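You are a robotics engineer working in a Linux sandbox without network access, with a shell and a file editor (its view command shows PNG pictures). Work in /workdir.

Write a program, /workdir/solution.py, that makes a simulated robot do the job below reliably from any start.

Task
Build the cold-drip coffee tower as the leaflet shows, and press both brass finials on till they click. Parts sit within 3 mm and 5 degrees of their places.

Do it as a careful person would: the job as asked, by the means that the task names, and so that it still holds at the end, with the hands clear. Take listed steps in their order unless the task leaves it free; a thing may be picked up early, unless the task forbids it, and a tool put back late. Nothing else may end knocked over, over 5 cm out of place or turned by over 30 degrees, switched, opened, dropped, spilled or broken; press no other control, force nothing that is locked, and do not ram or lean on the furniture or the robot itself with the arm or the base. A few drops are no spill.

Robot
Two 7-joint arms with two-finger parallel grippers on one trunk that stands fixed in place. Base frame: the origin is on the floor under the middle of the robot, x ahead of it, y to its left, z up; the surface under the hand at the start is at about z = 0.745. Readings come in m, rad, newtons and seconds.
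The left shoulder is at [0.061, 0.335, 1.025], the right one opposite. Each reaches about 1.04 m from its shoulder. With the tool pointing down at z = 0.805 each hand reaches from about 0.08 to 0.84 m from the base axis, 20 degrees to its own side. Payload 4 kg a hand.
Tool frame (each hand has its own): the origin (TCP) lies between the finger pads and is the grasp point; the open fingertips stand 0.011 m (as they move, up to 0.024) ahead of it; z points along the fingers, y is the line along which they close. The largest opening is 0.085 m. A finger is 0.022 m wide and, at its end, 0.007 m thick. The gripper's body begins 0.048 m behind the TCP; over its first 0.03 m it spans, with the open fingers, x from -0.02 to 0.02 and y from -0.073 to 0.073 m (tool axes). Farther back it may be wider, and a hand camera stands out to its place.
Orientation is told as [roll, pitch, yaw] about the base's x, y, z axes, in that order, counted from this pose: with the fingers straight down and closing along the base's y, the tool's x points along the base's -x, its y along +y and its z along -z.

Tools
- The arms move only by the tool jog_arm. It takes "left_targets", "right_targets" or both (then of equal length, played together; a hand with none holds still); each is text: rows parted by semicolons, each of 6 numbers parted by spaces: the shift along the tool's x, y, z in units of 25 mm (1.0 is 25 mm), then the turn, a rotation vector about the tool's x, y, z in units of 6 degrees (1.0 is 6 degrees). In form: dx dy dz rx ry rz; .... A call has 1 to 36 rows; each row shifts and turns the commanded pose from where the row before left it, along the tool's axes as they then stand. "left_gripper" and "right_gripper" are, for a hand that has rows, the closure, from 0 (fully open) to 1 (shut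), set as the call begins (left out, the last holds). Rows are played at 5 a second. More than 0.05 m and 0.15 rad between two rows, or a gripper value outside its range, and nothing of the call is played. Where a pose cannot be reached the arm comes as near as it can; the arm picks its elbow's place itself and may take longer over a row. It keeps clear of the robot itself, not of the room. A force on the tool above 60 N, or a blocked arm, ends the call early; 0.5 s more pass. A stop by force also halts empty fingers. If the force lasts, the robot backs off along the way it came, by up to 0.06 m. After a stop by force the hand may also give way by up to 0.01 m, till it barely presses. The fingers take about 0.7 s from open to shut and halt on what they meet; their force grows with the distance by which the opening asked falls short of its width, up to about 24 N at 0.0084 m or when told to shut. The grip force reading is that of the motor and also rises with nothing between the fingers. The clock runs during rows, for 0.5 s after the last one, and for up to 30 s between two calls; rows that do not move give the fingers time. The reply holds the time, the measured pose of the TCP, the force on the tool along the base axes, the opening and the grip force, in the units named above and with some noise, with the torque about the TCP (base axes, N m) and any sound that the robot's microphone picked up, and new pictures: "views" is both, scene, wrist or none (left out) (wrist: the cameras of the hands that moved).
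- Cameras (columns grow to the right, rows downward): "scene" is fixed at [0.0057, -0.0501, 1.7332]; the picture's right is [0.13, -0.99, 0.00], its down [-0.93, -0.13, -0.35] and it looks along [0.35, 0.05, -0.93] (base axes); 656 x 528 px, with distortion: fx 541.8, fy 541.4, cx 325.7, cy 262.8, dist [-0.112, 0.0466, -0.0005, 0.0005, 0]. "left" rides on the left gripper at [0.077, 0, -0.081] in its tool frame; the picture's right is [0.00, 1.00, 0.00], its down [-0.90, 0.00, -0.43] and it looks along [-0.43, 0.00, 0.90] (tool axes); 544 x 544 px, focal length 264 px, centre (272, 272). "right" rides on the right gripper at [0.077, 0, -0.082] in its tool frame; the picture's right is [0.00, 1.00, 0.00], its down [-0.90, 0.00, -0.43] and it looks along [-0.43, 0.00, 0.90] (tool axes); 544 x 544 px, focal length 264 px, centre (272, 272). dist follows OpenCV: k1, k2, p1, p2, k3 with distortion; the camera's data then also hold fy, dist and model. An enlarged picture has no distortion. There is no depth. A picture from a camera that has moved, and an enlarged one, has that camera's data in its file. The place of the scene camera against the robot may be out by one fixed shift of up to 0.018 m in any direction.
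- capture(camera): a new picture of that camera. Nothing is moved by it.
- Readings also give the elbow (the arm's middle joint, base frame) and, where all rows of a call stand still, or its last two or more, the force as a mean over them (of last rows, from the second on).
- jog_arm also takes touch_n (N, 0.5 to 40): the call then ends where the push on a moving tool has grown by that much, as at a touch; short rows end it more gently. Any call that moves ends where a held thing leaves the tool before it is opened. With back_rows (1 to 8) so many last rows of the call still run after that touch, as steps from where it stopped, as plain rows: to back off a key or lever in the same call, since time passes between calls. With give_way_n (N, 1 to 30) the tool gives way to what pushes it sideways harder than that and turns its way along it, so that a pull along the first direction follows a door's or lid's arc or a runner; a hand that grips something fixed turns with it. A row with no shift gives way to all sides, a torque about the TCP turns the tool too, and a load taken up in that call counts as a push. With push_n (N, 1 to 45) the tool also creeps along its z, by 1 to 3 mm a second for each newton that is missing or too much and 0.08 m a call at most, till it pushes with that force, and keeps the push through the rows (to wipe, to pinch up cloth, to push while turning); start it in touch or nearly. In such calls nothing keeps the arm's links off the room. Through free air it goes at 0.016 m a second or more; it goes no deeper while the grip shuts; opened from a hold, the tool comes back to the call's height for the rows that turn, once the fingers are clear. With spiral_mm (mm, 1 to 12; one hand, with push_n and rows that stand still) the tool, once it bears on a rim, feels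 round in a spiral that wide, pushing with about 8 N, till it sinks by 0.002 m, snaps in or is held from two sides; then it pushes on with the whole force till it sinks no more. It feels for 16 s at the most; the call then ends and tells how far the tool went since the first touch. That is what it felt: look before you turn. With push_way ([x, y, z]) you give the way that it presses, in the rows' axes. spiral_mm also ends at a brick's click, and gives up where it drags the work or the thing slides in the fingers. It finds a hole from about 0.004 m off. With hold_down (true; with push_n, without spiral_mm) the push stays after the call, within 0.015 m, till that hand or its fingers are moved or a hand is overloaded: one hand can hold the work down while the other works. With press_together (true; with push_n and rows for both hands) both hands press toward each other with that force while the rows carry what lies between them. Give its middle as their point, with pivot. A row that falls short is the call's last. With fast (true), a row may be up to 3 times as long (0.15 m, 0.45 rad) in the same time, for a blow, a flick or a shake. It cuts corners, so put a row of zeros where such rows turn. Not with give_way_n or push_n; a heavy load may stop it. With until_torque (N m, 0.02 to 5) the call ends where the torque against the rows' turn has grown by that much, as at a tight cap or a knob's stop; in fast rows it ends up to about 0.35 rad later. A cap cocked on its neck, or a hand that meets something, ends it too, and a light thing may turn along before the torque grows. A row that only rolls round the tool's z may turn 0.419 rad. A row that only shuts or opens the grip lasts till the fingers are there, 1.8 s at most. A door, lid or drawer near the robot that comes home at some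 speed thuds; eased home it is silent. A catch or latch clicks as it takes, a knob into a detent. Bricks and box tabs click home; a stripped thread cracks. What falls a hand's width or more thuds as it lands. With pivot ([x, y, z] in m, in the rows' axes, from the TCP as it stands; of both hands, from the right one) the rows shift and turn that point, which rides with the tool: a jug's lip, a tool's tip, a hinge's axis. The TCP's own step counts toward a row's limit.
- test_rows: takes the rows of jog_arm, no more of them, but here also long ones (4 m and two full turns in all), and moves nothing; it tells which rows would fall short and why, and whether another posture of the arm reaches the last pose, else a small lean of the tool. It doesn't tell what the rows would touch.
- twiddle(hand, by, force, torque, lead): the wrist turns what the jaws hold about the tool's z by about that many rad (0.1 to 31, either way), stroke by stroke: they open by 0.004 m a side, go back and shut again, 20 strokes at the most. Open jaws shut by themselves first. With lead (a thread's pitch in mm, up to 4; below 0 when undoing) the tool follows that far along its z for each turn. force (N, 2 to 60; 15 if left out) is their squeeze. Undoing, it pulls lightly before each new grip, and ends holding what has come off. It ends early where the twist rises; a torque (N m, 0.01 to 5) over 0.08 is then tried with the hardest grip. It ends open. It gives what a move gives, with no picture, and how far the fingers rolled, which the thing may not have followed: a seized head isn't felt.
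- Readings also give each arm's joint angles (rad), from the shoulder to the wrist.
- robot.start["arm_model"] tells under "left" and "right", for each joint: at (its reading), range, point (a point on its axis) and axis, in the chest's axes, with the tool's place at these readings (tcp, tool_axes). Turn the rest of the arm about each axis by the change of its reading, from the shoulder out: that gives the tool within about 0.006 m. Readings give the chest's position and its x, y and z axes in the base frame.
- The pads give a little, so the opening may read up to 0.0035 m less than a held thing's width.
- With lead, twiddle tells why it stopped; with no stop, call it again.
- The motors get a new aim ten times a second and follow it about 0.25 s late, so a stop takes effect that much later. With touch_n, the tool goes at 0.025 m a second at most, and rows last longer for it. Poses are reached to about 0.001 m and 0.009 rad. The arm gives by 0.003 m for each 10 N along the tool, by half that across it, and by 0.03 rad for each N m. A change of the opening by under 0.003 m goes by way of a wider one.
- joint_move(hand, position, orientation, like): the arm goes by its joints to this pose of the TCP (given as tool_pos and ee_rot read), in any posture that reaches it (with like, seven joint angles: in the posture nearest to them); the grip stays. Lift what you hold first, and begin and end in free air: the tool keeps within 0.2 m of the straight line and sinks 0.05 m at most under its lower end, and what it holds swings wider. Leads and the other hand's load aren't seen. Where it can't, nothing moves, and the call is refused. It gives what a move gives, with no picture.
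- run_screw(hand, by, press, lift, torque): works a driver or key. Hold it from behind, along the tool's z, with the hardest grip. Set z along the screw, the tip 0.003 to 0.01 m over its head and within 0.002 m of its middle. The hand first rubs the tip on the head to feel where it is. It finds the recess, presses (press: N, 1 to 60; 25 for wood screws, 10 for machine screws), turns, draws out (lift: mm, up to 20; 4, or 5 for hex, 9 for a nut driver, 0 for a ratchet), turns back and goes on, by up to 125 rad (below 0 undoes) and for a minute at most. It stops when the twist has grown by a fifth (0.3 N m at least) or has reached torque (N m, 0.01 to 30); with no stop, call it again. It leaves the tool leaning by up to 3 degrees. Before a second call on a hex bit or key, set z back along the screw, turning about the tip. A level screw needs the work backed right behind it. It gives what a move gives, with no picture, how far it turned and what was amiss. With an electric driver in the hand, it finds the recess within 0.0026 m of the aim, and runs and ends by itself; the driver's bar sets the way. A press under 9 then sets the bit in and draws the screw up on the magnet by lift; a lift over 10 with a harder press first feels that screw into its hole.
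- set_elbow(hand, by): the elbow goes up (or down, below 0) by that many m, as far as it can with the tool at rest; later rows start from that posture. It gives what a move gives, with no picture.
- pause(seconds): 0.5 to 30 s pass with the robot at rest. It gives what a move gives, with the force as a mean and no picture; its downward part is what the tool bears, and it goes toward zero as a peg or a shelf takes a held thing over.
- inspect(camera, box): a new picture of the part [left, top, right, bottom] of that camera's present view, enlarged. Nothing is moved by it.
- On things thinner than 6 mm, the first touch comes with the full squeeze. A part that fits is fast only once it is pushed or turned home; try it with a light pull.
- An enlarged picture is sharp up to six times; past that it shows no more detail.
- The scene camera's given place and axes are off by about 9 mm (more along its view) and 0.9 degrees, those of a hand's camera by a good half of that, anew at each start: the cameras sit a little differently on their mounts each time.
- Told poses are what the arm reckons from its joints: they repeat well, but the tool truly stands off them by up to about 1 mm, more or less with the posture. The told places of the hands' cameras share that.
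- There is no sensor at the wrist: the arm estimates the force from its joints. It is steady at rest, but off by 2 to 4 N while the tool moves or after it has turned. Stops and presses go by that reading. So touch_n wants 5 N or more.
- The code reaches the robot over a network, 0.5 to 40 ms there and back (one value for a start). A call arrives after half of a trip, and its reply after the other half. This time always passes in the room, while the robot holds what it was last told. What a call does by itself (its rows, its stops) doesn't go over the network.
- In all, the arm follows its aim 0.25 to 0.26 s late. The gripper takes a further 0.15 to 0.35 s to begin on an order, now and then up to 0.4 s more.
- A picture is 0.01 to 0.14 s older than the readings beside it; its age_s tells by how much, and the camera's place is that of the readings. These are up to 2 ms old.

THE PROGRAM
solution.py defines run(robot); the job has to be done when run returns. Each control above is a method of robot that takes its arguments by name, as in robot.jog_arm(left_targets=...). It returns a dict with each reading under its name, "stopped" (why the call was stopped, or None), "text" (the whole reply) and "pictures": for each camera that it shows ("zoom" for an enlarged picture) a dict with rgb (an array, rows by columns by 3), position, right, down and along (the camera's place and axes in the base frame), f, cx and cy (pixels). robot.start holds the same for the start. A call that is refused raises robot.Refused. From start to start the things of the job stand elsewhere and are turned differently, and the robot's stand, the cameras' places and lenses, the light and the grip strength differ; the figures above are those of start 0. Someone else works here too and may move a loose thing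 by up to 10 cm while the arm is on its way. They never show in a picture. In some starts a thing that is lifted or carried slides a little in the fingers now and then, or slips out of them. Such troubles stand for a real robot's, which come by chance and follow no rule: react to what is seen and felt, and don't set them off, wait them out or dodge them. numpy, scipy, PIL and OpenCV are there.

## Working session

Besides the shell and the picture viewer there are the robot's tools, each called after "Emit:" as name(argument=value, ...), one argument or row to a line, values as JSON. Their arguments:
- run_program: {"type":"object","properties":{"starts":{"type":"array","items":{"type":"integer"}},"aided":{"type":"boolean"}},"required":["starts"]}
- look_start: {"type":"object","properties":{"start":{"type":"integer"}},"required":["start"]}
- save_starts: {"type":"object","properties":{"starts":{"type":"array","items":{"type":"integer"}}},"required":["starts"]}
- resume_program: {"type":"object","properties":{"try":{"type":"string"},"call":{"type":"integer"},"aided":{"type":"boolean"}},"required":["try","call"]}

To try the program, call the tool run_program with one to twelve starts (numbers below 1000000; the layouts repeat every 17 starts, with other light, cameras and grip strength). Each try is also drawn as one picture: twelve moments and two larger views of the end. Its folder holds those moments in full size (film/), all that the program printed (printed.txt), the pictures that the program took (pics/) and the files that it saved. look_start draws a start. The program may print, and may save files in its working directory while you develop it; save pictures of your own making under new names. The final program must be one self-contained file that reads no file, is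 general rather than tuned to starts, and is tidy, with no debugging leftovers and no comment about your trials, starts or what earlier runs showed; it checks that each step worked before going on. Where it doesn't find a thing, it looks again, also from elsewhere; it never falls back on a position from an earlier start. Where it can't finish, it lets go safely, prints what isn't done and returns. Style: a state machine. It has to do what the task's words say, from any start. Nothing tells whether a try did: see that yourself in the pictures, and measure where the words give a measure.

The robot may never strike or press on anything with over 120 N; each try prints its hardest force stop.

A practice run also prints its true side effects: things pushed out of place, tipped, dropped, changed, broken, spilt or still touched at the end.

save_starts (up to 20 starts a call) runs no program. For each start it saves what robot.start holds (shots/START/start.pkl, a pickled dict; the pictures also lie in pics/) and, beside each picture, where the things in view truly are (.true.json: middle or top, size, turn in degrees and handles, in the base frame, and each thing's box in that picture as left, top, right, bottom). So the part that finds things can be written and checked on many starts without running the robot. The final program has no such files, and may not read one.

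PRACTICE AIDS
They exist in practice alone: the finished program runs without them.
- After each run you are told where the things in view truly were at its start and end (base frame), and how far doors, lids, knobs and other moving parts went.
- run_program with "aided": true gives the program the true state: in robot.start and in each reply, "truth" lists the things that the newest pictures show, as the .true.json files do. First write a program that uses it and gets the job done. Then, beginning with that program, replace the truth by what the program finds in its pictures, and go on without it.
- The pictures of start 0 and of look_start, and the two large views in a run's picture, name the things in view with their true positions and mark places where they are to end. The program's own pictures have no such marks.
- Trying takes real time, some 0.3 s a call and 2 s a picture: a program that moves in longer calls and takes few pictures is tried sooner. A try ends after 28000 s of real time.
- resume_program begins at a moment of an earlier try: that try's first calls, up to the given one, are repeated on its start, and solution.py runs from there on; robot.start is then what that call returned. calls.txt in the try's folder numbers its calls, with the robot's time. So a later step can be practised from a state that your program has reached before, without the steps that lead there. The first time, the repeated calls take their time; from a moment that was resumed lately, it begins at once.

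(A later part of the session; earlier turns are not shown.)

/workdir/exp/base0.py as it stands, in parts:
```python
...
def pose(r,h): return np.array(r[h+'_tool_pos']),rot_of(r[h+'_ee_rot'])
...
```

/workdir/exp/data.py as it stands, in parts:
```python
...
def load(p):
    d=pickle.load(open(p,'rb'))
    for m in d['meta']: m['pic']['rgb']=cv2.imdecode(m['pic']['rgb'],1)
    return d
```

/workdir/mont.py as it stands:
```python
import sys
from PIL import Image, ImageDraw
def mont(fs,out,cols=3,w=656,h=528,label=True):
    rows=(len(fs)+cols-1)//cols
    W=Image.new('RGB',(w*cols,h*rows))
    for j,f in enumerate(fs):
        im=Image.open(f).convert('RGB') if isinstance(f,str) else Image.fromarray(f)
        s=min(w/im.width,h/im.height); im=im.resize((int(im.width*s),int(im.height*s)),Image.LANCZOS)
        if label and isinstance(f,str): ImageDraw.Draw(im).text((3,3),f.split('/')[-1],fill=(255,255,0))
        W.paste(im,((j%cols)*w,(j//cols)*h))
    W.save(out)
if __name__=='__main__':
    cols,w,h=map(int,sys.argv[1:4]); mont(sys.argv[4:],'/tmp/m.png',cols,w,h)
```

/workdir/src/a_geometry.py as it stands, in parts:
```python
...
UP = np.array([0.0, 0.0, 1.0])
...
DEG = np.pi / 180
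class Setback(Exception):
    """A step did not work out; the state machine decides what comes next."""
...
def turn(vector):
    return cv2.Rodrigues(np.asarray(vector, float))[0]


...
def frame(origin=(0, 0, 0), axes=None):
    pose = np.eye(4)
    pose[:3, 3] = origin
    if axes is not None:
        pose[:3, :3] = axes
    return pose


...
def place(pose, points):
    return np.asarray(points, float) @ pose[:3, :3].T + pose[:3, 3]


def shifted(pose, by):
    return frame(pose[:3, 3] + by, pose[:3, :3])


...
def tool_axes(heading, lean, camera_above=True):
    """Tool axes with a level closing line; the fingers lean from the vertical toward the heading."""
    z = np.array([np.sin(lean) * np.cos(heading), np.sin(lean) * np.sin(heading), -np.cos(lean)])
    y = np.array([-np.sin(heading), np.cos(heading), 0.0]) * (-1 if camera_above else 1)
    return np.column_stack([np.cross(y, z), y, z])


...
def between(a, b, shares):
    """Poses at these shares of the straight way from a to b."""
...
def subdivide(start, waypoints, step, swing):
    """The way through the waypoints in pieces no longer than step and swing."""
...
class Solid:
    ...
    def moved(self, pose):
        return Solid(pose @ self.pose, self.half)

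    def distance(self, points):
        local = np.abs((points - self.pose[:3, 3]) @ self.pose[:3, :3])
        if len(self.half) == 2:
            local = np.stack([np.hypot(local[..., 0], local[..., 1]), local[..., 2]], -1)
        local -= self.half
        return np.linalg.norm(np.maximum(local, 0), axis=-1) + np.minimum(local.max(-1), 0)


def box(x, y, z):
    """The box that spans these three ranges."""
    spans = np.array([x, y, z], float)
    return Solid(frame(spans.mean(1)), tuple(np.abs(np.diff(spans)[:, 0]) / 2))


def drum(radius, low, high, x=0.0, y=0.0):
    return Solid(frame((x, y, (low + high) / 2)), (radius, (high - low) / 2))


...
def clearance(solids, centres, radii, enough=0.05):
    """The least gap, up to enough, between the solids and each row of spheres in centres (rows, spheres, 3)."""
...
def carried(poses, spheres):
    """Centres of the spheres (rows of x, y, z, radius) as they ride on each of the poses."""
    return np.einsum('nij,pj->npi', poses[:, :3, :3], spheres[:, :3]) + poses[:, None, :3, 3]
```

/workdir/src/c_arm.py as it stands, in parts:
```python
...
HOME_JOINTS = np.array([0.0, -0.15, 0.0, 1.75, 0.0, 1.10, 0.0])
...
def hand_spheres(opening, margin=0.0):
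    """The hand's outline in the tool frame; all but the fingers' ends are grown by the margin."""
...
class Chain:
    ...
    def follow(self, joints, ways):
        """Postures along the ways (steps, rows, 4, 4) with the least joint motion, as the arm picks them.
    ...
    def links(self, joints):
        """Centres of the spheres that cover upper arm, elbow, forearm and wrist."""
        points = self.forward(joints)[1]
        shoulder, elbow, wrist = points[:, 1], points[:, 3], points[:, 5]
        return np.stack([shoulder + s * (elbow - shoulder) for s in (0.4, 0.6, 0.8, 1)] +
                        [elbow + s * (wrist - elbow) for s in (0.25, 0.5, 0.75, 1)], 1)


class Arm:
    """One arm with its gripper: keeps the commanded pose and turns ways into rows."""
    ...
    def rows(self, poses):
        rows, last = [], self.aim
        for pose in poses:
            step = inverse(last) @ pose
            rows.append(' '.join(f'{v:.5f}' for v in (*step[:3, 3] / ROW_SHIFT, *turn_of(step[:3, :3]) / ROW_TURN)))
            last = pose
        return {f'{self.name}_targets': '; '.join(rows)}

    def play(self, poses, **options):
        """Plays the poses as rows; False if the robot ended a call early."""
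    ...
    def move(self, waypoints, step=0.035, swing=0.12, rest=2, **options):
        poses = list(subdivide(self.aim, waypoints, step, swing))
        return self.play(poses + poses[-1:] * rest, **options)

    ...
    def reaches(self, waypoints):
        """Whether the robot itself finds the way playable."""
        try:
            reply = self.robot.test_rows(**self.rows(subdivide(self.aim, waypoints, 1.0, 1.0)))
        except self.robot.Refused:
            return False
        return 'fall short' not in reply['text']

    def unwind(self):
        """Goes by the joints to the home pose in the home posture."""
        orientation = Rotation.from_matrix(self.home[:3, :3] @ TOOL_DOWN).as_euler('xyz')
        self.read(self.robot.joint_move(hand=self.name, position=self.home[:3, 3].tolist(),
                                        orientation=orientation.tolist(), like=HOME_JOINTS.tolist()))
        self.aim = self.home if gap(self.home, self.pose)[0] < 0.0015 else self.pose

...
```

View /tmp/m.png

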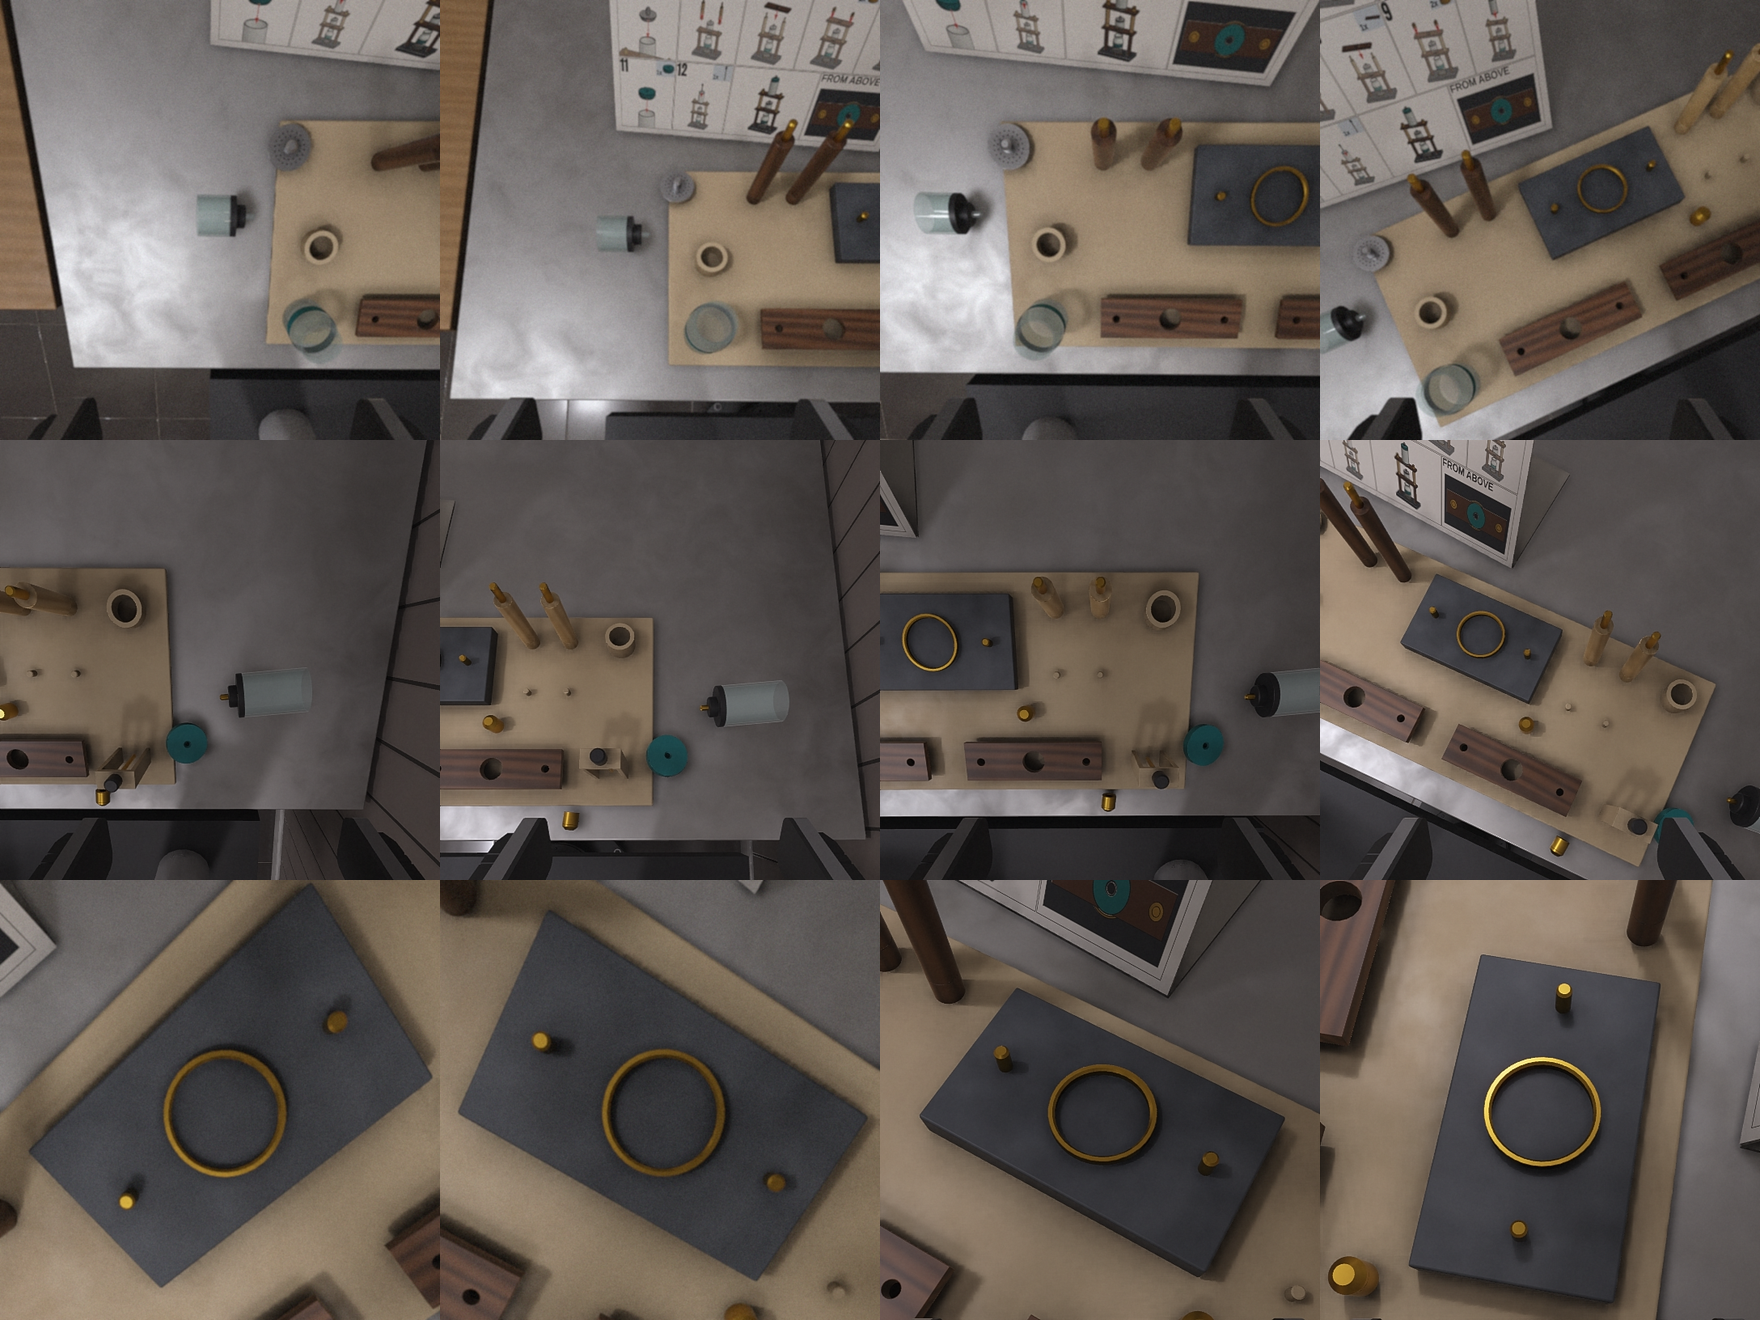

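```bash
cd /workdir && cat > src/b_parts.py <<'E'


# ---------------------------------------------------------------- parts

@dataclass
class Lathe:
    """A turned body; its profile runs as (radius, height) in mm from the underside round to the top."""
    profile: list
    colour: str
    at: tuple = (0.0, 0.0)

    def __post_init__(self):
        self.profile = np.array(self.profile, float) / 1000

    def drums(self, pick):
        """Stacked cylinders round (pick = max) or within (pick = min) the body."""
        return [drum(pick(r0, r1), z0, z1, *self.at)
                for (r0, z0), (r1, z1) in zip(self.profile, self.profile[1:]) if z1 > z0]


@dataclass
class Slab:
    """A box, by its three ranges in mm."""
    spans: list
    colour: str

    def __post_init__(self):
        self.spans = np.array(self.spans, float) / 1000


class Kind:
    """The shape of a part: its origin lies in the middle of its underside, z points up."""

    def __init__(self, name, bodies, holes=(), **traits):
        self.name, self.holes = name, holes
        self.lathes = [b for b in bodies if isinstance(b, Lathe)]
        self.slabs = [b for b in bodies if isinstance(b, Slab)]
        boxes = [box(*slab.spans) for slab in self.slabs]
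        self.solids = boxes + [d for lathe in self.lathes for d in lathe.drums(max)]
        self.opaque = boxes + [d for lathe in self.lathes if lathe.colour != 'glass' and lathe.profile[0, 0] == 0
                               for d in lathe.drums(min)]
        self.round = not self.slabs
        self.skin = self.surface_points()
        self.height = self.skin[:, 2].max()
        self.radius = np.hypot(*self.skin[:, :2].T).max()
        self.__dict__.update(traits)

    def surface_points(self):
        points = []
        for slab in self.slabs:
            points += itertools.product(*[np.linspace(a, b, 2 + int((b - a) / 0.016)) for a, b in slab.spans])
        for lathe in self.lathes:
            for (r0, z0), (r1, z1) in zip(lathe.profile, lathe.profile[1:]):
                for share in np.linspace(0, 1, 2 + int((z1 - z0) / 0.02)) if z1 > z0 else ():
                    r, z = r0 + share * (r1 - r0), z0 + share * (z1 - z0)
                    points += [(lathe.at[0] + r * np.cos(a), lathe.at[1] + r * np.sin(a), z)
                               for a in np.linspace(0, 2 * np.pi, 16 if r > 0.015 else 8, endpoint=False)]
        return np.unique(np.round(points, 5), axis=0)


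def pin(low, high, at=(0.0, 0.0)):
    return Lathe([(0, low), (5, low), (5, high - 1.5), (3.5, high), (0, high)], 'brass', at)


def pillar(name, length, colour):
    return Kind(name, [Lathe([(0, 0), (12, 0), (12, length), (0, length)], colour), pin(length, length + 25)])


def tube(inner, outer, low, high, colour, at=(0.0, 0.0)):
    return Lathe([(inner, low), (outer, low), (outer, high), (inner, high), (inner, low)], colour, at)


PIN_SPAN = 0.075
FOOT = Kind('slate foot', [Slab([(-60, 60), (-105, 105), (0, 22)], 'slate'), tube(31.5, 35.5, 22, 27, 'brass'),
                           pin(22, 36, (0, PIN_SPAN)), pin(22, 36, (0, -PIN_SPAN))])
BOARD = Kind('parts board', [
    Slab([(-150, 150), (-350, 350), (0, 12)], 'beige'),
    Slab([(-111, -89), (-318, -262), (105, 110)], 'beige'),
    Slab([(-111, -89), (-318, -312), (12, 105)], 'beige'), Slab([(-111, -89), (-268, -262), (12, 105)], 'beige'),
    tube(14.5, 19.5, 12, 38, 'beige', (0.0, 0.29)), tube(14.5, 19.5, 12, 38, 'beige', (0.10, -0.30)),
    *[Lathe([(0, 12), (4, 12), (4, 22), (0, 22)], 'beige', (0.0, y)) for y in (-0.16, -0.22)]])
CARAFE = Kind('carafe', [
    Lathe([(0, 0), (29.5, 0), (29.5, 70), (22, 90), (24, 101), (22, 101)], 'glass'),
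    tube(29.5, 30, 38, 58, 'teal')])
DARK_PILLAR = pillar('long dark pillar', 126, 'walnut')
PALE_PILLAR = pillar('short pale pillar', 101, 'beige')
SHELF = Kind('tower shelf', [Slab([(-28, 28), (-97, 97), (0, 10)], 'walnut')],
             holes=[(0, y, z, r) for z in (0, 0.010) for y, r in ((0, 0.015), (PIN_SPAN, 0.006), (-PIN_SPAN, 0.006))])
BREWER = Kind('short brew cylinder', [
    Lathe([(0, 0), (4, 0), (4, 12)], 'glass'),
    Lathe([(0, 12), (14, 12), (14, 24), (26, 24), (26, 32), (0, 32)], 'black'),
    tube(22.5, 25.5, 32, 74, 'glass')])
SPREADER = Kind('drip spreader', [
    Lathe([(0, 0), (22, 0), (22, 7), (26, 7), (26, 10), (7, 10), (7, 23), (4, 26), (0, 26)], 'steel')])
FINIAL = Kind('brass finial', [Lathe([(0, 0), (11, 0), (11, 19), (6, 25), (0, 25)], 'brass')], holes=[(0, 0, 0, 0.006)])
TANK = Kind('tall water tank', [
    Lathe([(0, 0), (4, 0), (4, 14)], 'brass'),
    Lathe([(0, 14), (14, 14), (14, 24), (30, 24), (30, 32), (0, 32)], 'black'),
    tube(26.5, 29.5, 32, 119, 'glass')])
LID = Kind('tank lid', [Lathe([(0, 0), (26, 0), (26, 7), (30, 7), (30, 19), (0, 19)], 'teal')],
           holes=[(0, 0, 0, 0.004), (0, 0, 0.019, 0.0055)])
VALVE = Kind('drip valve rod', [
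    Lathe([(0, 0), (3, 0), (3, 96)], 'steel'),
    Lathe([(0, 96), (9, 96), (9, 111), (6, 114), (0, 114)], 'black')])


@dataclass(eq=False)
class Thing:
    """A part and where it is believed to be."""
    kind: Kind
    pose: np.ndarray
    built: bool = False

    def solids(self):
        return [solid.moved(self.pose) for solid in self.kind.solids]

    def middle(self):
        return place(self.pose, (0, 0, self.kind.height / 2))
E
cat > src/e_world.py <<'E'


# ---------------------------------------------------------------- the work place and ways through it

TRUNK = [box((-0.25, 0.19), (-0.47, 0.47), (0.5, 0.77)), drum(0.06, 0.7, 1.75, -0.09, 0.0),
         box((-0.25, 0.06), (-0.2, 0.2), (1.55, 1.9))]
ROOM = [box((-0.21, 0.62), (-0.67, 0.67), (-0.1, 0.0)), box((-1, 1), (-1.0, -0.64), (-1, 2)),
        box((0.58, 1.0), (-1, 1), (-1, 2))]
LINK_MARGIN, BODY_MARGIN, WAY_MARGIN, JOINT_RESERVE = 0.02, 0.005, 0.012, 0.08


class World:
    """What is known of the table: the board, the leaflet and the parts."""

    def __init__(self):
        self.board = None
        self.leaflet = []
        self.things = []

    def solids(self, without=()):
        room = [solid.moved(self.board.pose) for solid in ROOM]
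        things = [solid for thing in self.things if thing not in without for solid in thing.solids()]
        return room + self.board.solids() + self.leaflet + things

    def opaque(self, without=()):
        return self.leaflet + [solid.moved(thing.pose) for thing in [self.board] + self.things
                               if thing not in without for solid in thing.kind.opaque]


class Pilot:
    """Finds and drives clear ways for one arm."""

    def __init__(self, arm, other, world):
        self.arm, self.other, self.world = arm, other, world
        self.load, self.hold = None, None

    def obstacles(self, without=()):
        return self.world.solids((self.load, *without)) + self.other.solids() + TRUNK

    def spheres(self):
        spheres = hand_spheres(self.arm.opening, BODY_MARGIN)
        if self.load is None:
            return spheres
        skin = place(self.hold, self.load.kind.skin)
        return np.vstack([spheres, np.column_stack([skin, np.zeros(len(skin))])])

    def posture_reserve(self, joints, ways, solids):
        """For each way (steps, rows): the joint reserve, or less than zero where a link would not stay clear."""
        chain = self.arm.chain
        postures, reserves = chain.follow(joints, ways)
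        room = clearance(solids, chain.links(postures.reshape(-1, 7)), chain.LINK_RADII).reshape(reserves.shape)
        column = drum(0.06, 0.7, self.arm.shoulder[2] + 0.05, *self.arm.shoulder[:2])
        wrists = ways[..., :3, 3] - 0.31 * ways[..., :3, 2]
        own = np.min([column.distance(wrists + s * ways[..., :3, 2]) for s in (0, 0.1, 0.2, 0.3)], 0) - 0.10
        return np.where((room > LINK_MARGIN) & (own > 0), reserves, -1.0), postures

    def reserve_from_home(self, stations, without=()):
        """For rows of poses that are passed in turn: the least joint reserve when the arm comes from home."""
        stations = np.asarray(stations)
        lead = np.stack([between(self.arm.home, pose, np.arange(1, 9) / 9) for pose in stations[:, 0]], 1)
        joints = self.arm.chain.follow(np.tile(HOME_JOINTS, (len(stations), 1)), lead)[0][-1]
        return self.posture_reserve(joints, stations.transpose(1, 0, 2, 3), self.obstacles(without))[0].min(0)

    def routes(self, goal):
        start, home = self.arm.aim, self.arm.home
        top = max(start[2, 3], goal[2, 3])

        def raised(pose, height):
            return shifted(pose, UP * max(0.0, height - pose[2, 3]))

        def backed(pose, height):
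            return raised(shifted(pose, -0.07 * pose[:3, 2]), height)
        routes = [[goal]]
        for height, (leave, enter) in itertools.product(top + np.array([0, 0.06, 0.14, 0.25]),
                                                        itertools.product((raised, backed), repeat=2)):
            first, last = leave(start, height), enter(goal, height)
            routes += [[first, last, goal], [first, raised(home, height), last, goal]]
            if leave is enter:
                routes.append([first, frame((first[:3, 3] + last[:3, 3]) / 2, home[:3, :3]), last, goal])
        return routes

    def find_route(self, goal, then=()):
        """The best clear route to the goal after which the poses in then are still in reach, or None."""
        solids, spheres, start = self.obstacles(), self.spheres(), self.arm.aim

        def room(poses):
            return clearance(solids, carried(poses, spheres), spheres[:, 3], 0.04)
        least = min(WAY_MARGIN, room(np.array([start, goal])).min() - 0.002)
        options = []
        for route in self.routes(goal):
            way = subdivide(start, route, 0.02, 0.1)
            options.append((len(way), len(options), route, way))
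        clear = []
        for length, _, route, way in sorted(options):
            gaps = room(way)
            if gaps.min() >= least:
                clear.append((length + 150 * (0.04 - gaps).sum(), len(clear), route))
        routes = [route for _, _, route in sorted(clear)]
        for first in range(0, len(routes), 8):
            batch = routes[first:first + 8]
            ways = [subdivide(start, [*route, *then], 0.04, 0.16) for route in batch]
            steps = max(map(len, ways))
            ways = np.stack([way[np.minimum(np.arange(steps), len(way) - 1)] for way in ways], 1)
            reserves = self.posture_reserve(np.tile(self.arm.joints, (len(batch), 1)), ways, solids)[0]
            for route, reserve in zip(batch, reserves.T):
                if reserve[2:].min(initial=1) > JOINT_RESERVE / 2 and self.arm.reaches([*route, *then]):
                    return route
        return None

    def travel(self, goal, then=(), by_home=True):
        """Goes to the goal, if need be by way of the home posture; False if there is no way."""
        route = self.find_route(goal, then)
        if route is None and by_home and np.abs(self.arm.joints - HOME_JOINTS).max() > 0.2:
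            self.go_home()
            route = self.find_route(goal, then)
        if route is None:
            return False
        if not self.arm.move(route):
            raise Setback(f'the {self.arm.name} arm was stopped on its way: {self.arm.stopped}')
        return True

    def go_home(self):
        if not self.travel(self.arm.home, by_home=False):
            raise Setback(f'the {self.arm.name} arm finds no way home')
        if np.abs(self.arm.joints - HOME_JOINTS).max() > 0.2:
            self.arm.unwind()
E
cat > exp/aid.py <<'E'

import pickle, time
KINDS={k.name:k for k in (FOOT,BOARD,CARAFE,DARK_PILLAR,PALE_PILLAR,SHELF,BREWER,SPREADER,FINIAL,TANK,LID,VALVE)}
def true_pose(t):
    k=KINDS[t['name']]
    yaw,tilt=np.radians([t['yaw'],t['tilt']])
    if not k.round: R=turn([0,0,yaw+np.pi/2])
    else: R=turn([0,0,yaw])@turn([tilt,0,0])
    return frame(np.array(t['centre'])-R[:,2]*k.height/2,R)
def true_world(truth):
    w=World()
    for t in truth:
        if t['name'] in KINDS and 'board' not in t['name']: w.things.append(Thing(KINDS[t['name']],true_pose(t)))
    foot=[t for t in w.things if t.kind is FOOT][0]
    w.board=Thing(BOARD,shifted(foot.pose,[-0.06,0,-0.012]))
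    w.leaflet=[box((0.17,0.4),(-0.1,0.5),(0,0.12)).moved(w.board.pose),box((0.26,0.4),(-0.1,0.5),(0,0.27)).moved(w.board.pose)]
    return w
E
cat src/a_geometry.py src/b_parts.py src/c_arm.py src/e_world.py exp/aid.py - > solution.py <<'E'
def run(robot):
    W=true_world(robot.start['truth'])
    L,R=Arm(robot,'left'),Arm(robot,'right')
    P={'left':Pilot(L,R,W),'right':Pilot(R,L,W)}
    meta=[]
    def snap(a,label,box,**kw):
        r=robot.inspect(camera=a.name,box=[int(v) for v in box]); p=dict(r['pictures']['zoom'])
        p['rgb']=cv2.imencode('.png',p['rgb'])[1]
        meta.append(dict(label=label,hand=a.name,pic=p,tool=a.pose,joints=a.joints,opening=a.opening,**kw))
    def viewpose(target,heading,lean,dist,above=True):
        R=tool_axes(heading*DEG,lean*DEG,above)
        return frame(np.array(target)-R@(np.array([0.077,0,-0.081])+dist*np.array([-0.17,0,0.985])),R)
    def look(p,target,size,wish,label,without=(),**kw):
        s=1 if p.arm.name=='left' else -1
        c=[(abs(h-wish[0])/60+abs(l-wish[1])/15+(d-wish[2])/0.06,s*h,l,d) for h in range(-135,91,15) for l in range(0,91,10) for d in wish[2]+np.array([0,0.04,0.09])]
        c.sort(); c=c[:250]
        poses=np.array([viewpose(target,*x[1:]) for x in c]); sp=p.spheres()
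        ok=clearance(p.obstacles(),carried(poses,sp),sp[:,3])>0.02
        eyes=poses[:,:3,3]+poses[:,:3,:3]@[0.077,0,-0.081]
        ray=target+(eyes-target)[:,None]*np.linspace(0.12,1,30)[None,:,None]
        ok&=clearance([s_ for t in W.things if t not in without for s_ in t.solids()]+W.leaflet,ray,np.zeros(30))>0.012
        idx=np.flatnonzero(ok); idx=idx[p.reserve_from_home(poses[idx][:,None])>JOINT_RESERVE]
        for i in idx[:4]:
            t=time.process_time()
            if p.travel(poses[i]):
                h=max(46,size*264/c[i][3]); snap(p.arm,label,[272-h,200-h,272+h,200+h],**kw); return
            print('no way',label,c[i],p.robot.test_rows(**p.arm.rows(subdivide(p.arm.aim,[poses[i]],1,1)))['text'] if 0 else '')
        print('no view',label,wish)
    for p in P.values():
        a=p.arm; a.move([shifted(a.aim,[0,0,max(0,1.10-a.aim[2,3])])]); a.unwind(); a.play([a.aim]*2)
    foot=[t for t in W.things if t.kind is FOOT][0]; B=W.board.pose[:3,3]
    for p in P.values():
        s=1 if p.arm.name=='left' else -1
        snap(p.arm,'home',[0,0,544,544])
        for dx,dy,heading,lean in [(0.02,0.42,0,5),(0.05,0.36,0,35),(0.02,0.22,0,10),(0.05,0.10,-25,30)]:
            look(p,B+[dx,s*dy,0.015],0.31,(heading,lean,0.46),'survey',W.things)
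        for wish in [(-30,40,0.28),(-100,35,0.28),(-40,5,0.28),(40,10,0.28),(-50,60,0.28),(-120,10,0.28)]:
            look(p,foot.middle(),0.135,wish,'calib',W.things)
        seen=set()
        for i,t in enumerate(W.things):
            if t is foot or (t.middle()[1]-B[1])*s<0 or (t.kind in seen and t.kind is not FINIAL): continue
            seen.add(t.kind)
            for wish in [(-60,65,0.2),(10,20,0.2)]:
                look(p,t.middle(),max(t.kind.height/2,t.kind.radius)*1.15+0.012,wish,'close',[t],kind=t.kind.name,true=t.pose)
        p.go_home()
    pickle.dump(dict(meta=meta,truth=robot.start['truth']),open('data.pkl','wb'))
    print('cpu',time.process_time())
E
```

```text
(no output)
```

Emit:
run_program(
  starts=[16,13],
  aided=true,
)

```text
start 16: the program crashed; ended at 204 s after 118 calls; force stops 0; side effects: none; picture: runs/006_start16/film.png
truly, at the start (base frame, m): carafe middle [0.28, 0.324, 0.807], turned -154.0 degrees; long dark pillar middle [0.49, 0.245, 0.832], turned -90.0 degrees; short pale pillar middle [0.49, -0.135, 0.82], turned -90.0 degrees; tower shelf middle [0.285, 0.15, 0.774], turned -90.0 degrees; long dark pillar middle [0.49, 0.185, 0.832], turned -90.0 degrees; short pale pillar middle [0.49, -0.195, 0.82], turned -90.0 degrees; tower shelf middle [0.285, -0.1, 0.774], turned -90.0 degrees; short brew cylinder middle [0.423, 0.44, 0.77], turned -1.0 degrees; drip spreader middle [0.503, 0.363, 0.77], turned 102.0 degrees; tall water tank middle [0.38, -0.453, 0.775], turned 5.0 degrees; tank lid middle [0.306, -0.344, 0.761], turned -56.0 degrees; drip valve rod middle [0.285, -0.265, 0.816], turned -90.0 degrees; brass finial middle [0.213, -0.208, 0.756], turned -95.0 degrees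; brass finial middle [0.353, -0.091, 0.769], turned 174.0 degrees; drip tower leaflet middle [0.689, 0.242, 0.878], turned -95.0 degrees; slate foot middle [0.445, 0.025, 0.775], turned -90.0 degrees
truly, at the end (base frame, m): carafe middle [0.28, 0.324, 0.807], turned -154.0 degrees; long dark pillar middle [0.49, 0.245, 0.832], turned -90.0 degrees; short pale pillar middle [0.49, -0.135, 0.82], turned -90.0 degrees; tower shelf middle [0.285, 0.15, 0.774], turned -90.0 degrees; long dark pillar middle [0.49, 0.185, 0.832], turned -90.0 degrees; short pale pillar middle [0.49, -0.195, 0.82], turned -90.0 degrees; tower shelf middle [0.285, -0.1, 0.774], turned -90.0 degrees; short brew cylinder middle [0.423, 0.44, 0.77], turned -1.0 degrees; drip spreader middle [0.503, 0.363, 0.77], turned 102.0 degrees; tall water tank middle [0.38, -0.453, 0.775], turned 5.0 degrees; tank lid middle [0.306, -0.344, 0.761], turned -56.0 degrees; drip valve rod middle [0.285, -0.265, 0.816], turned -90.0 degrees; brass finial middle [0.213, -0.208, 0.756], turned -95.0 degrees; brass finial middle [0.353, -0.091, 0.769], turned 174.0 degrees; beige parts board middle [0.385, 0.025, 0.8], turned -90.0 degrees; slate foot middle [0.445, 0.025, 0.775], turned -90.0 degrees
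no way calib (np.float64(0.5), 0, 40, np.float64(0.28)) 
no way calib (np.float64(0.25), 15, 40, np.float64(0.28)) 
Traceback (most recent call last):
  File "solution.py", line 608, in run
    look(p,t.middle(),max(t.kind.height/2,t.kind.radius)*1.15+0.012,wish,'close',[t],kind=t.kind.name,true=t.pose)
    ~~~~^^^^^^^^^^^^^^^^^^^^^^^^^^^^^^^^^^^^^^^^^^^^^^^^^^^^^^^^^^^^^^^^^^^^^^^^^^^^^^^^^^^^^^^^^^^^^^^^^^^^^^^^^^
  File "solution.py", line 589, in look
    if p.travel(poses[i]):
       ~~~~~~~~^^^^^^^^^^
  File "solution.py", line 540, in travel
    raise Setback(f'the {self.arm.name} arm was stopped on its way: {self.arm.stopped}')
<run_path>.Setback: the right arm was stopped on its way: stopped in row 21 (right hand): the arm was blocked (upper arm on something outside); the commanded pose is now the measured one

start 13: the program crashed; ended at 68 s after 40 calls; force stops 0; side effects: none; picture: runs/006_start13/film.png
truly, at the start (base frame, m): carafe middle [0.319, 0.202, 0.807], turned -99.0 degrees; long dark pillar middle [0.49, 0.145, 0.832], turned -90.0 degrees; short pale pillar middle [0.49, -0.235, 0.82], turned -90.0 degrees; tower shelf middle [0.285, 0.05, 0.774], turned -90.0 degrees; long dark pillar middle [0.49, 0.085, 0.832], turned -90.0 degrees; short pale pillar middle [0.49, -0.295, 0.82], turned -90.0 degrees; tower shelf middle [0.285, -0.2, 0.774], turned -90.0 degrees; short brew cylinder middle [0.364, 0.301, 0.782], turned -176.0 degrees; drip spreader middle [0.434, 0.075, 0.77], turned -169.0 degrees; tall water tank middle [0.384, -0.3, 0.816], turned -113.0 degrees; tank lid middle [0.395, -0.439, 0.762], turned 44.0 degrees; drip valve rod middle [0.285, -0.365, 0.816], turned -90.0 degrees; brass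 finial middle [0.571, -0.147, 0.757], turned -65.0 degrees; brass finial middle [0.552, -0.34, 0.757], turned -98.0 degrees; drip tower leaflet middle [0.699, 0.09, 0.878], turned -83.0 degrees; slate foot middle [0.445, -0.075, 0.775], turned -90.0 degrees
truly, at the end (base frame, m): carafe middle [0.319, 0.202, 0.807], turned -99.0 degrees; long dark pillar middle [0.49, 0.145, 0.832], turned -90.0 degrees; short pale pillar middle [0.49, -0.235, 0.82], turned -90.0 degrees; tower shelf middle [0.285, 0.05, 0.774], turned -90.0 degrees; long dark pillar middle [0.49, 0.085, 0.832], turned -90.0 degrees; short pale pillar middle [0.49, -0.295, 0.82], turned -90.0 degrees; tower shelf middle [0.285, -0.2, 0.774], turned -90.0 degrees; short brew cylinder middle [0.364, 0.301, 0.782], turned -176.0 degrees; drip spreader middle [0.434, 0.075, 0.77], turned -169.0 degrees; tall water tank middle [0.384, -0.3, 0.816], turned -113.0 degrees; tank lid middle [0.395, -0.439, 0.762], turned 44.0 degrees; drip valve rod middle [0.285, -0.365, 0.816], turned -90.0 degrees; brass finial middle [0.571, -0.147, 0.757], turned -65.0 degrees; brass finial middle [0.552, -0.34, 0.757], turned -98.0 degrees
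Traceback (most recent call last):
  File "solution.py", line 608, in run
    look(p,t.middle(),max(t.kind.height/2,t.kind.radius)*1.15+0.012,wish,'close',[t],kind=t.kind.name,true=t.pose)
    ~~~~^^^^^^^^^^^^^^^^^^^^^^^^^^^^^^^^^^^^^^^^^^^^^^^^^^^^^^^^^^^^^^^^^^^^^^^^^^^^^^^^^^^^^^^^^^^^^^^^^^^^^^^^^^
  File "solution.py", line 589, in look
    if p.travel(poses[i]):
       ~~~~~~~~^^^^^^^^^^
  File "solution.py", line 535, in travel
    self.go_home()
    ~~~~~~~~~~~~^^
  File "solution.py", line 545, in go_home
    raise Setback(f'the {self.arm.name} arm finds no way home')
<run_path>.Setback: the left arm finds no way home
```

```bash
cd /workdir && ls runs/006_start16/film runs/006_start13/film | tr '\n' ' '; tail -4 runs/006_start16/calls.txt | cut -c1-300; python3 mont.py 2 656 528 $(ls runs/006_start16/film/*.png | tail -1) $(ls runs/006_start13/film/*.png | tail -1)
```

```text
runs/006_start13/film: 00_0s.png 01_10s.png 02_20s.png 03_25s.png 04_30s.png 05_40s.png 06_40s.png 07_48s.png 08_56s.png 09_63s.png 10_68s.png 11_68s.png  runs/006_start16/film: 00_0s.png 01_19s.png 02_38s.png 03_51s.png 04_65s.png 05_85s.png 06_97s.png 07_118s.png 08_136s.png 09_157s.png 10_189s.png 11_204s.png 115 197.4 s jog_arm
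116 197.4 s inspect
117 198.2 s test_rows
118 204.0 s jog_arm
```

View /tmp/m.png

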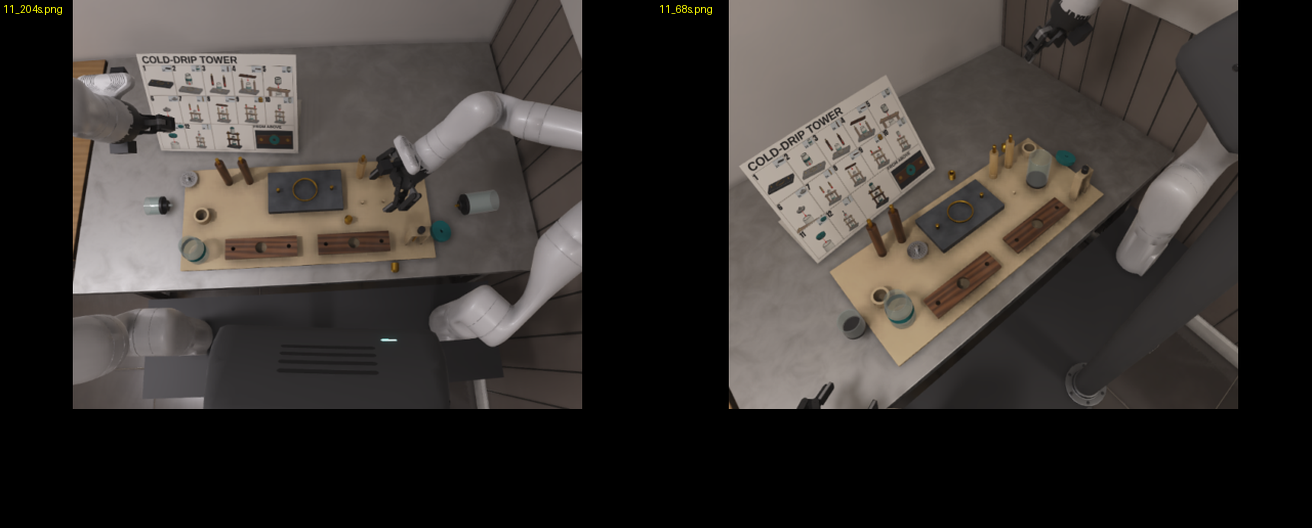

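```bash
cd /workdir && cp solution.py exp/gather_v1.py && cat src/a_geometry.py src/b_parts.py src/c_arm.py src/e_world.py exp/aid.py - > solution.py <<'E'
def run(robot):
    L,R=Arm(robot,'left'),Arm(robot,'right')
    for a in (L,R): a.move([shifted(a.aim,[0,0,max(0,1.10-a.aim[2,3])])]); a.unwind(); a.play([a.aim]*2)
    rng=np.random.default_rng(1); log=[]; texts=[]
    a=L; n=0
    while n<36:
        g=frame([rng.uniform(.25,.55),rng.uniform(0,.5),rng.uniform(1.08,1.2)],tool_axes(rng.uniform(-150,90)*DEG,rng.uniform(0,75)*DEG))
        way=subdivide(a.aim,[g],0.035,0.12)
        q,res=a.chain.follow(a.joints[None],way[:,None])
        lk=a.chain.links(q[:,0])
        if res.min()<0.03 or lk[...,2].min()<0.95 or lk[:,-1,0].max()>0.7: continue
        t=robot.test_rows(**a.rows(subdivide(a.aim,[g],1,1)))['text']
        if 'fall short' in t:
            texts.append((a.joints,q[-1,0],g,t)); print('short',np.round(q[-1,0],2),np.round(lk[-1,-1],2),t[27:200]); continue
        n+=1
        for i in range(0,len(way),3):
            q0,p0=a.joints,a.aim; ok=a.play(way[i:i+3]); log.append((q0,p0,way[i:i+3],a.joints,a.pose,n))
            if not ok: print(a.stopped); break
        print(n,'dq',np.round(a.joints-q[-1,0],2),'q',np.round(a.joints,2),'elbow err',np.round(np.linalg.norm(a.chain.links(a.joints[None])[0,3]-lk[-1,3]),3))
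        if n%9==0: 
            if a.reaches([a.home]): a.move([a.home])
            a.unwind()
    pickle.dump(dict(log=log,texts=texts,start={k:v for k,v in robot.start.items() if k!='pictures'}),open('iklog.pkl','wb'))
E
```

```text
(no output)
```

Emit:
run_program(
  starts=[4],
)

```text
start 4: the program ran to its end; ended at 250 s after 225 calls; force stops 0; side effects: none; picture: runs/007_start4/film.png
truly, at the start (base frame, m): carafe middle [0.714, 0.335, 0.807], turned -117.0 degrees; long dark pillar middle [0.74, 0.245, 0.832], turned -90.0 degrees; short pale pillar middle [0.74, -0.135, 0.82], turned -90.0 degrees; tower shelf middle [0.535, 0.15, 0.774], turned -90.0 degrees; long dark pillar middle [0.74, 0.185, 0.832], turned -90.0 degrees; short pale pillar middle [0.74, -0.195, 0.82], turned -90.0 degrees; tower shelf middle [0.535, -0.1, 0.774], turned -90.0 degrees; short brew cylinder middle [0.621, 0.263, 0.794], turned -158.0 degrees; drip spreader middle [0.688, 0.42, 0.758], turned 76.0 degrees; tall water tank middle [0.809, -0.148, 0.804], turned 104.0 degrees; tank lid middle [0.6, -0.275, 0.766], turned 18.0 degrees; drip valve rod middle [0.535, -0.265, 0.816], turned -90.0 degrees; brass finial middle [0.493, -0.339, 0.757], turned 31.0 degrees; brass finial middle [0.713, -0.237, 0.769], turned 28.0 degrees; beige parts board middle [0.635, 0.025, 0.8], turned -90.0 degrees; slate foot middle [0.695, 0.025, 0.775], turned -90.0 degrees
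truly, at the end (base frame, m): carafe middle [0.714, 0.335, 0.807], turned -117.0 degrees; long dark pillar middle [0.74, 0.245, 0.832], turned -90.0 degrees; short pale pillar middle [0.74, -0.135, 0.82], turned -90.0 degrees; tower shelf middle [0.535, 0.15, 0.774], turned -90.0 degrees; long dark pillar middle [0.74, 0.185, 0.832], turned -90.0 degrees; short pale pillar middle [0.74, -0.195, 0.82], turned -90.0 degrees; tower shelf middle [0.535, -0.1, 0.774], turned -90.0 degrees; short brew cylinder middle [0.621, 0.263, 0.794], turned -158.0 degrees; drip spreader middle [0.688, 0.42, 0.758], turned 76.0 degrees; tall water tank middle [0.809, -0.148, 0.804], turned 104.0 degrees; tank lid middle [0.6, -0.275, 0.766], turned 18.0 degrees; drip valve rod middle [0.535, -0.265, 0.816], turned -90.0 degrees; brass finial middle [0.493, -0.339, 0.757], turned 31.0 degrees; brass finial middle [0.713, -0.237, 0.769], turned 28.0 degrees
9   0.6   1.76  0.2 ] elbow err 0.119
15 dq [-0.   -0.    0.   -0.   -0.01  0.    0.02] q [-1.19  0.62 -2.22  2.11  0.74  0.53 -0.31] elbow err 0.002
16 dq [ 0.33 -0.02  0.36 -0.01 -0.02 -0.    0.03] q [-2.05 -0.08 -2.41  1.66  0.25  1.54 -1.94] elbow err 0.011
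17 dq [ 0.13 -0.02  0.19 -0.   -0.05 -0.04  0.05] q [-1.39 -0.38 -2.61  1.61  0.7   1.49 -1.97] elbow err 0.021
18 dq [ 0.1   0.01  0.05 -0.    0.02  0.03 -0.04] q [-1.18  0.36 -2.63  2.    0.77  1.53 -1.71] elbow err 0.017
19 dq [ 0.4   0.07  0.56  0.01 -0.1   0.1   0.12] q [ 0.2   0.22  1.16  1.51 -0.74  1.8   1.99] elbow err 0.047
20 dq [-0.1   0.   -0.1  -0.    0.    0.   -0.01] q [ 0.88  0.02  0.4   1.74 -0.37  1.17  1.06] elbow err 0.001
21 dq [ 0.    0.   -0.01  0.    0.01  0.   -0.02] q [-0.34 -0.56 -0.86  2.04  0.58  1.07 -1.35] elbow err 0.002
22 dq [-0.03  0.   -0.03 -0.   -0.    0.    0.01] q [-0.09 -0.15 -0.34  1.73  0.32  1.   -0.62] elbow err 0.002
23 dq [ 0.75 -0.42  0.32  0.    0.24 -0.2  -0.5 ] q [ 1.54 -0.4   1.42  1.87 -0.23  1.55  1.91] elbow err 0.165
24 dq [ 0.    0.01  0.01 -0.   -0.01  0.    0.  ] q [ 1.14  0.31  1.09  1.25 -0.34  1.56  0.3 ] elbow err 0.003
25 dq [-0.01  0.   -0.01 -0.01  0.    0.01 -0.  ] q [ 1.    0.64  1.35  1.16 -0.52  1.67 -0.76] elbow err 0.002
26 dq [ 0.   -0.   -0.   -0.01  0.    0.01 -0.  ] q [ 2.22 -1.    1.46  1.71  0.04  0.93  1.15] elbow err 0.001
27 dq [ 0.   -0.   -0.   -0.    0.01 -0.   -0.01] q [ 0.05 -0.46  0.39  2.03  0.17  0.86  0.01] elbow err 0.0
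28 dq [-0.01 -0.   -0.01 -0.    0.   -0.   -0.  ] q [ 0.14  0.06  0.08  1.56 -0.43  1.24  1.04] elbow err 0.001
29 dq [-0.01  0.   -0.01 -0.    0.01  0.   -0.  ] q [ 0.37  0.27  0.14  1.35 -0.01  1.52 -1.41] elbow err 0.001
30 dq [-0.01  0.    0.   -0.   -0.01 -0.01  0.01] q [ 0.32 -0.38  0.17  2.22  0.89  1.05 -1.46] elbow err 0.001
31 dq [-0.05 -0.01 -0.06  0.    0.02 -0.   -0.01] q [ 0.33  0.26  0.4   1.32 -0.09  1.55 -0.51] elbow err 0.006
32 dq [-0.03  0.   -0.03 -0.    0.    0.   -0.  ] q [ 0.2   0.14  0.03  1.45 -0.28  1.65  1.91] elbow err 0.002
33 dq [ 0.01  0.01 -0.01 -0.    0.05 -0.01 -0.05] q [-0.54 -0.67 -0.63  2.28 -0.78  0.34  0.45] elbow err 0.005
34 dq [-0.01 -0.   -0.   -0.01 -0.    0.01  0.  ] q [-1.83 -0.54 -1.37  1.58 -0.46  1.35 -0.23] elbow err 0.002
35 dq [-0.02 -0.   -0.01  0.   -0.02  0.    0.03] q [-1.08 -0.65 -0.1   2.14 -0.34  1.    0.44] elbow err 0.006
36 dq [ 0.11  0.5  -0.6  -0.01  0.83 -0.34 -0.7 ] q [-1.15 -0.6  -1.66  1.65 -0.05  0.91 -0.88] elbow err 0.213
```

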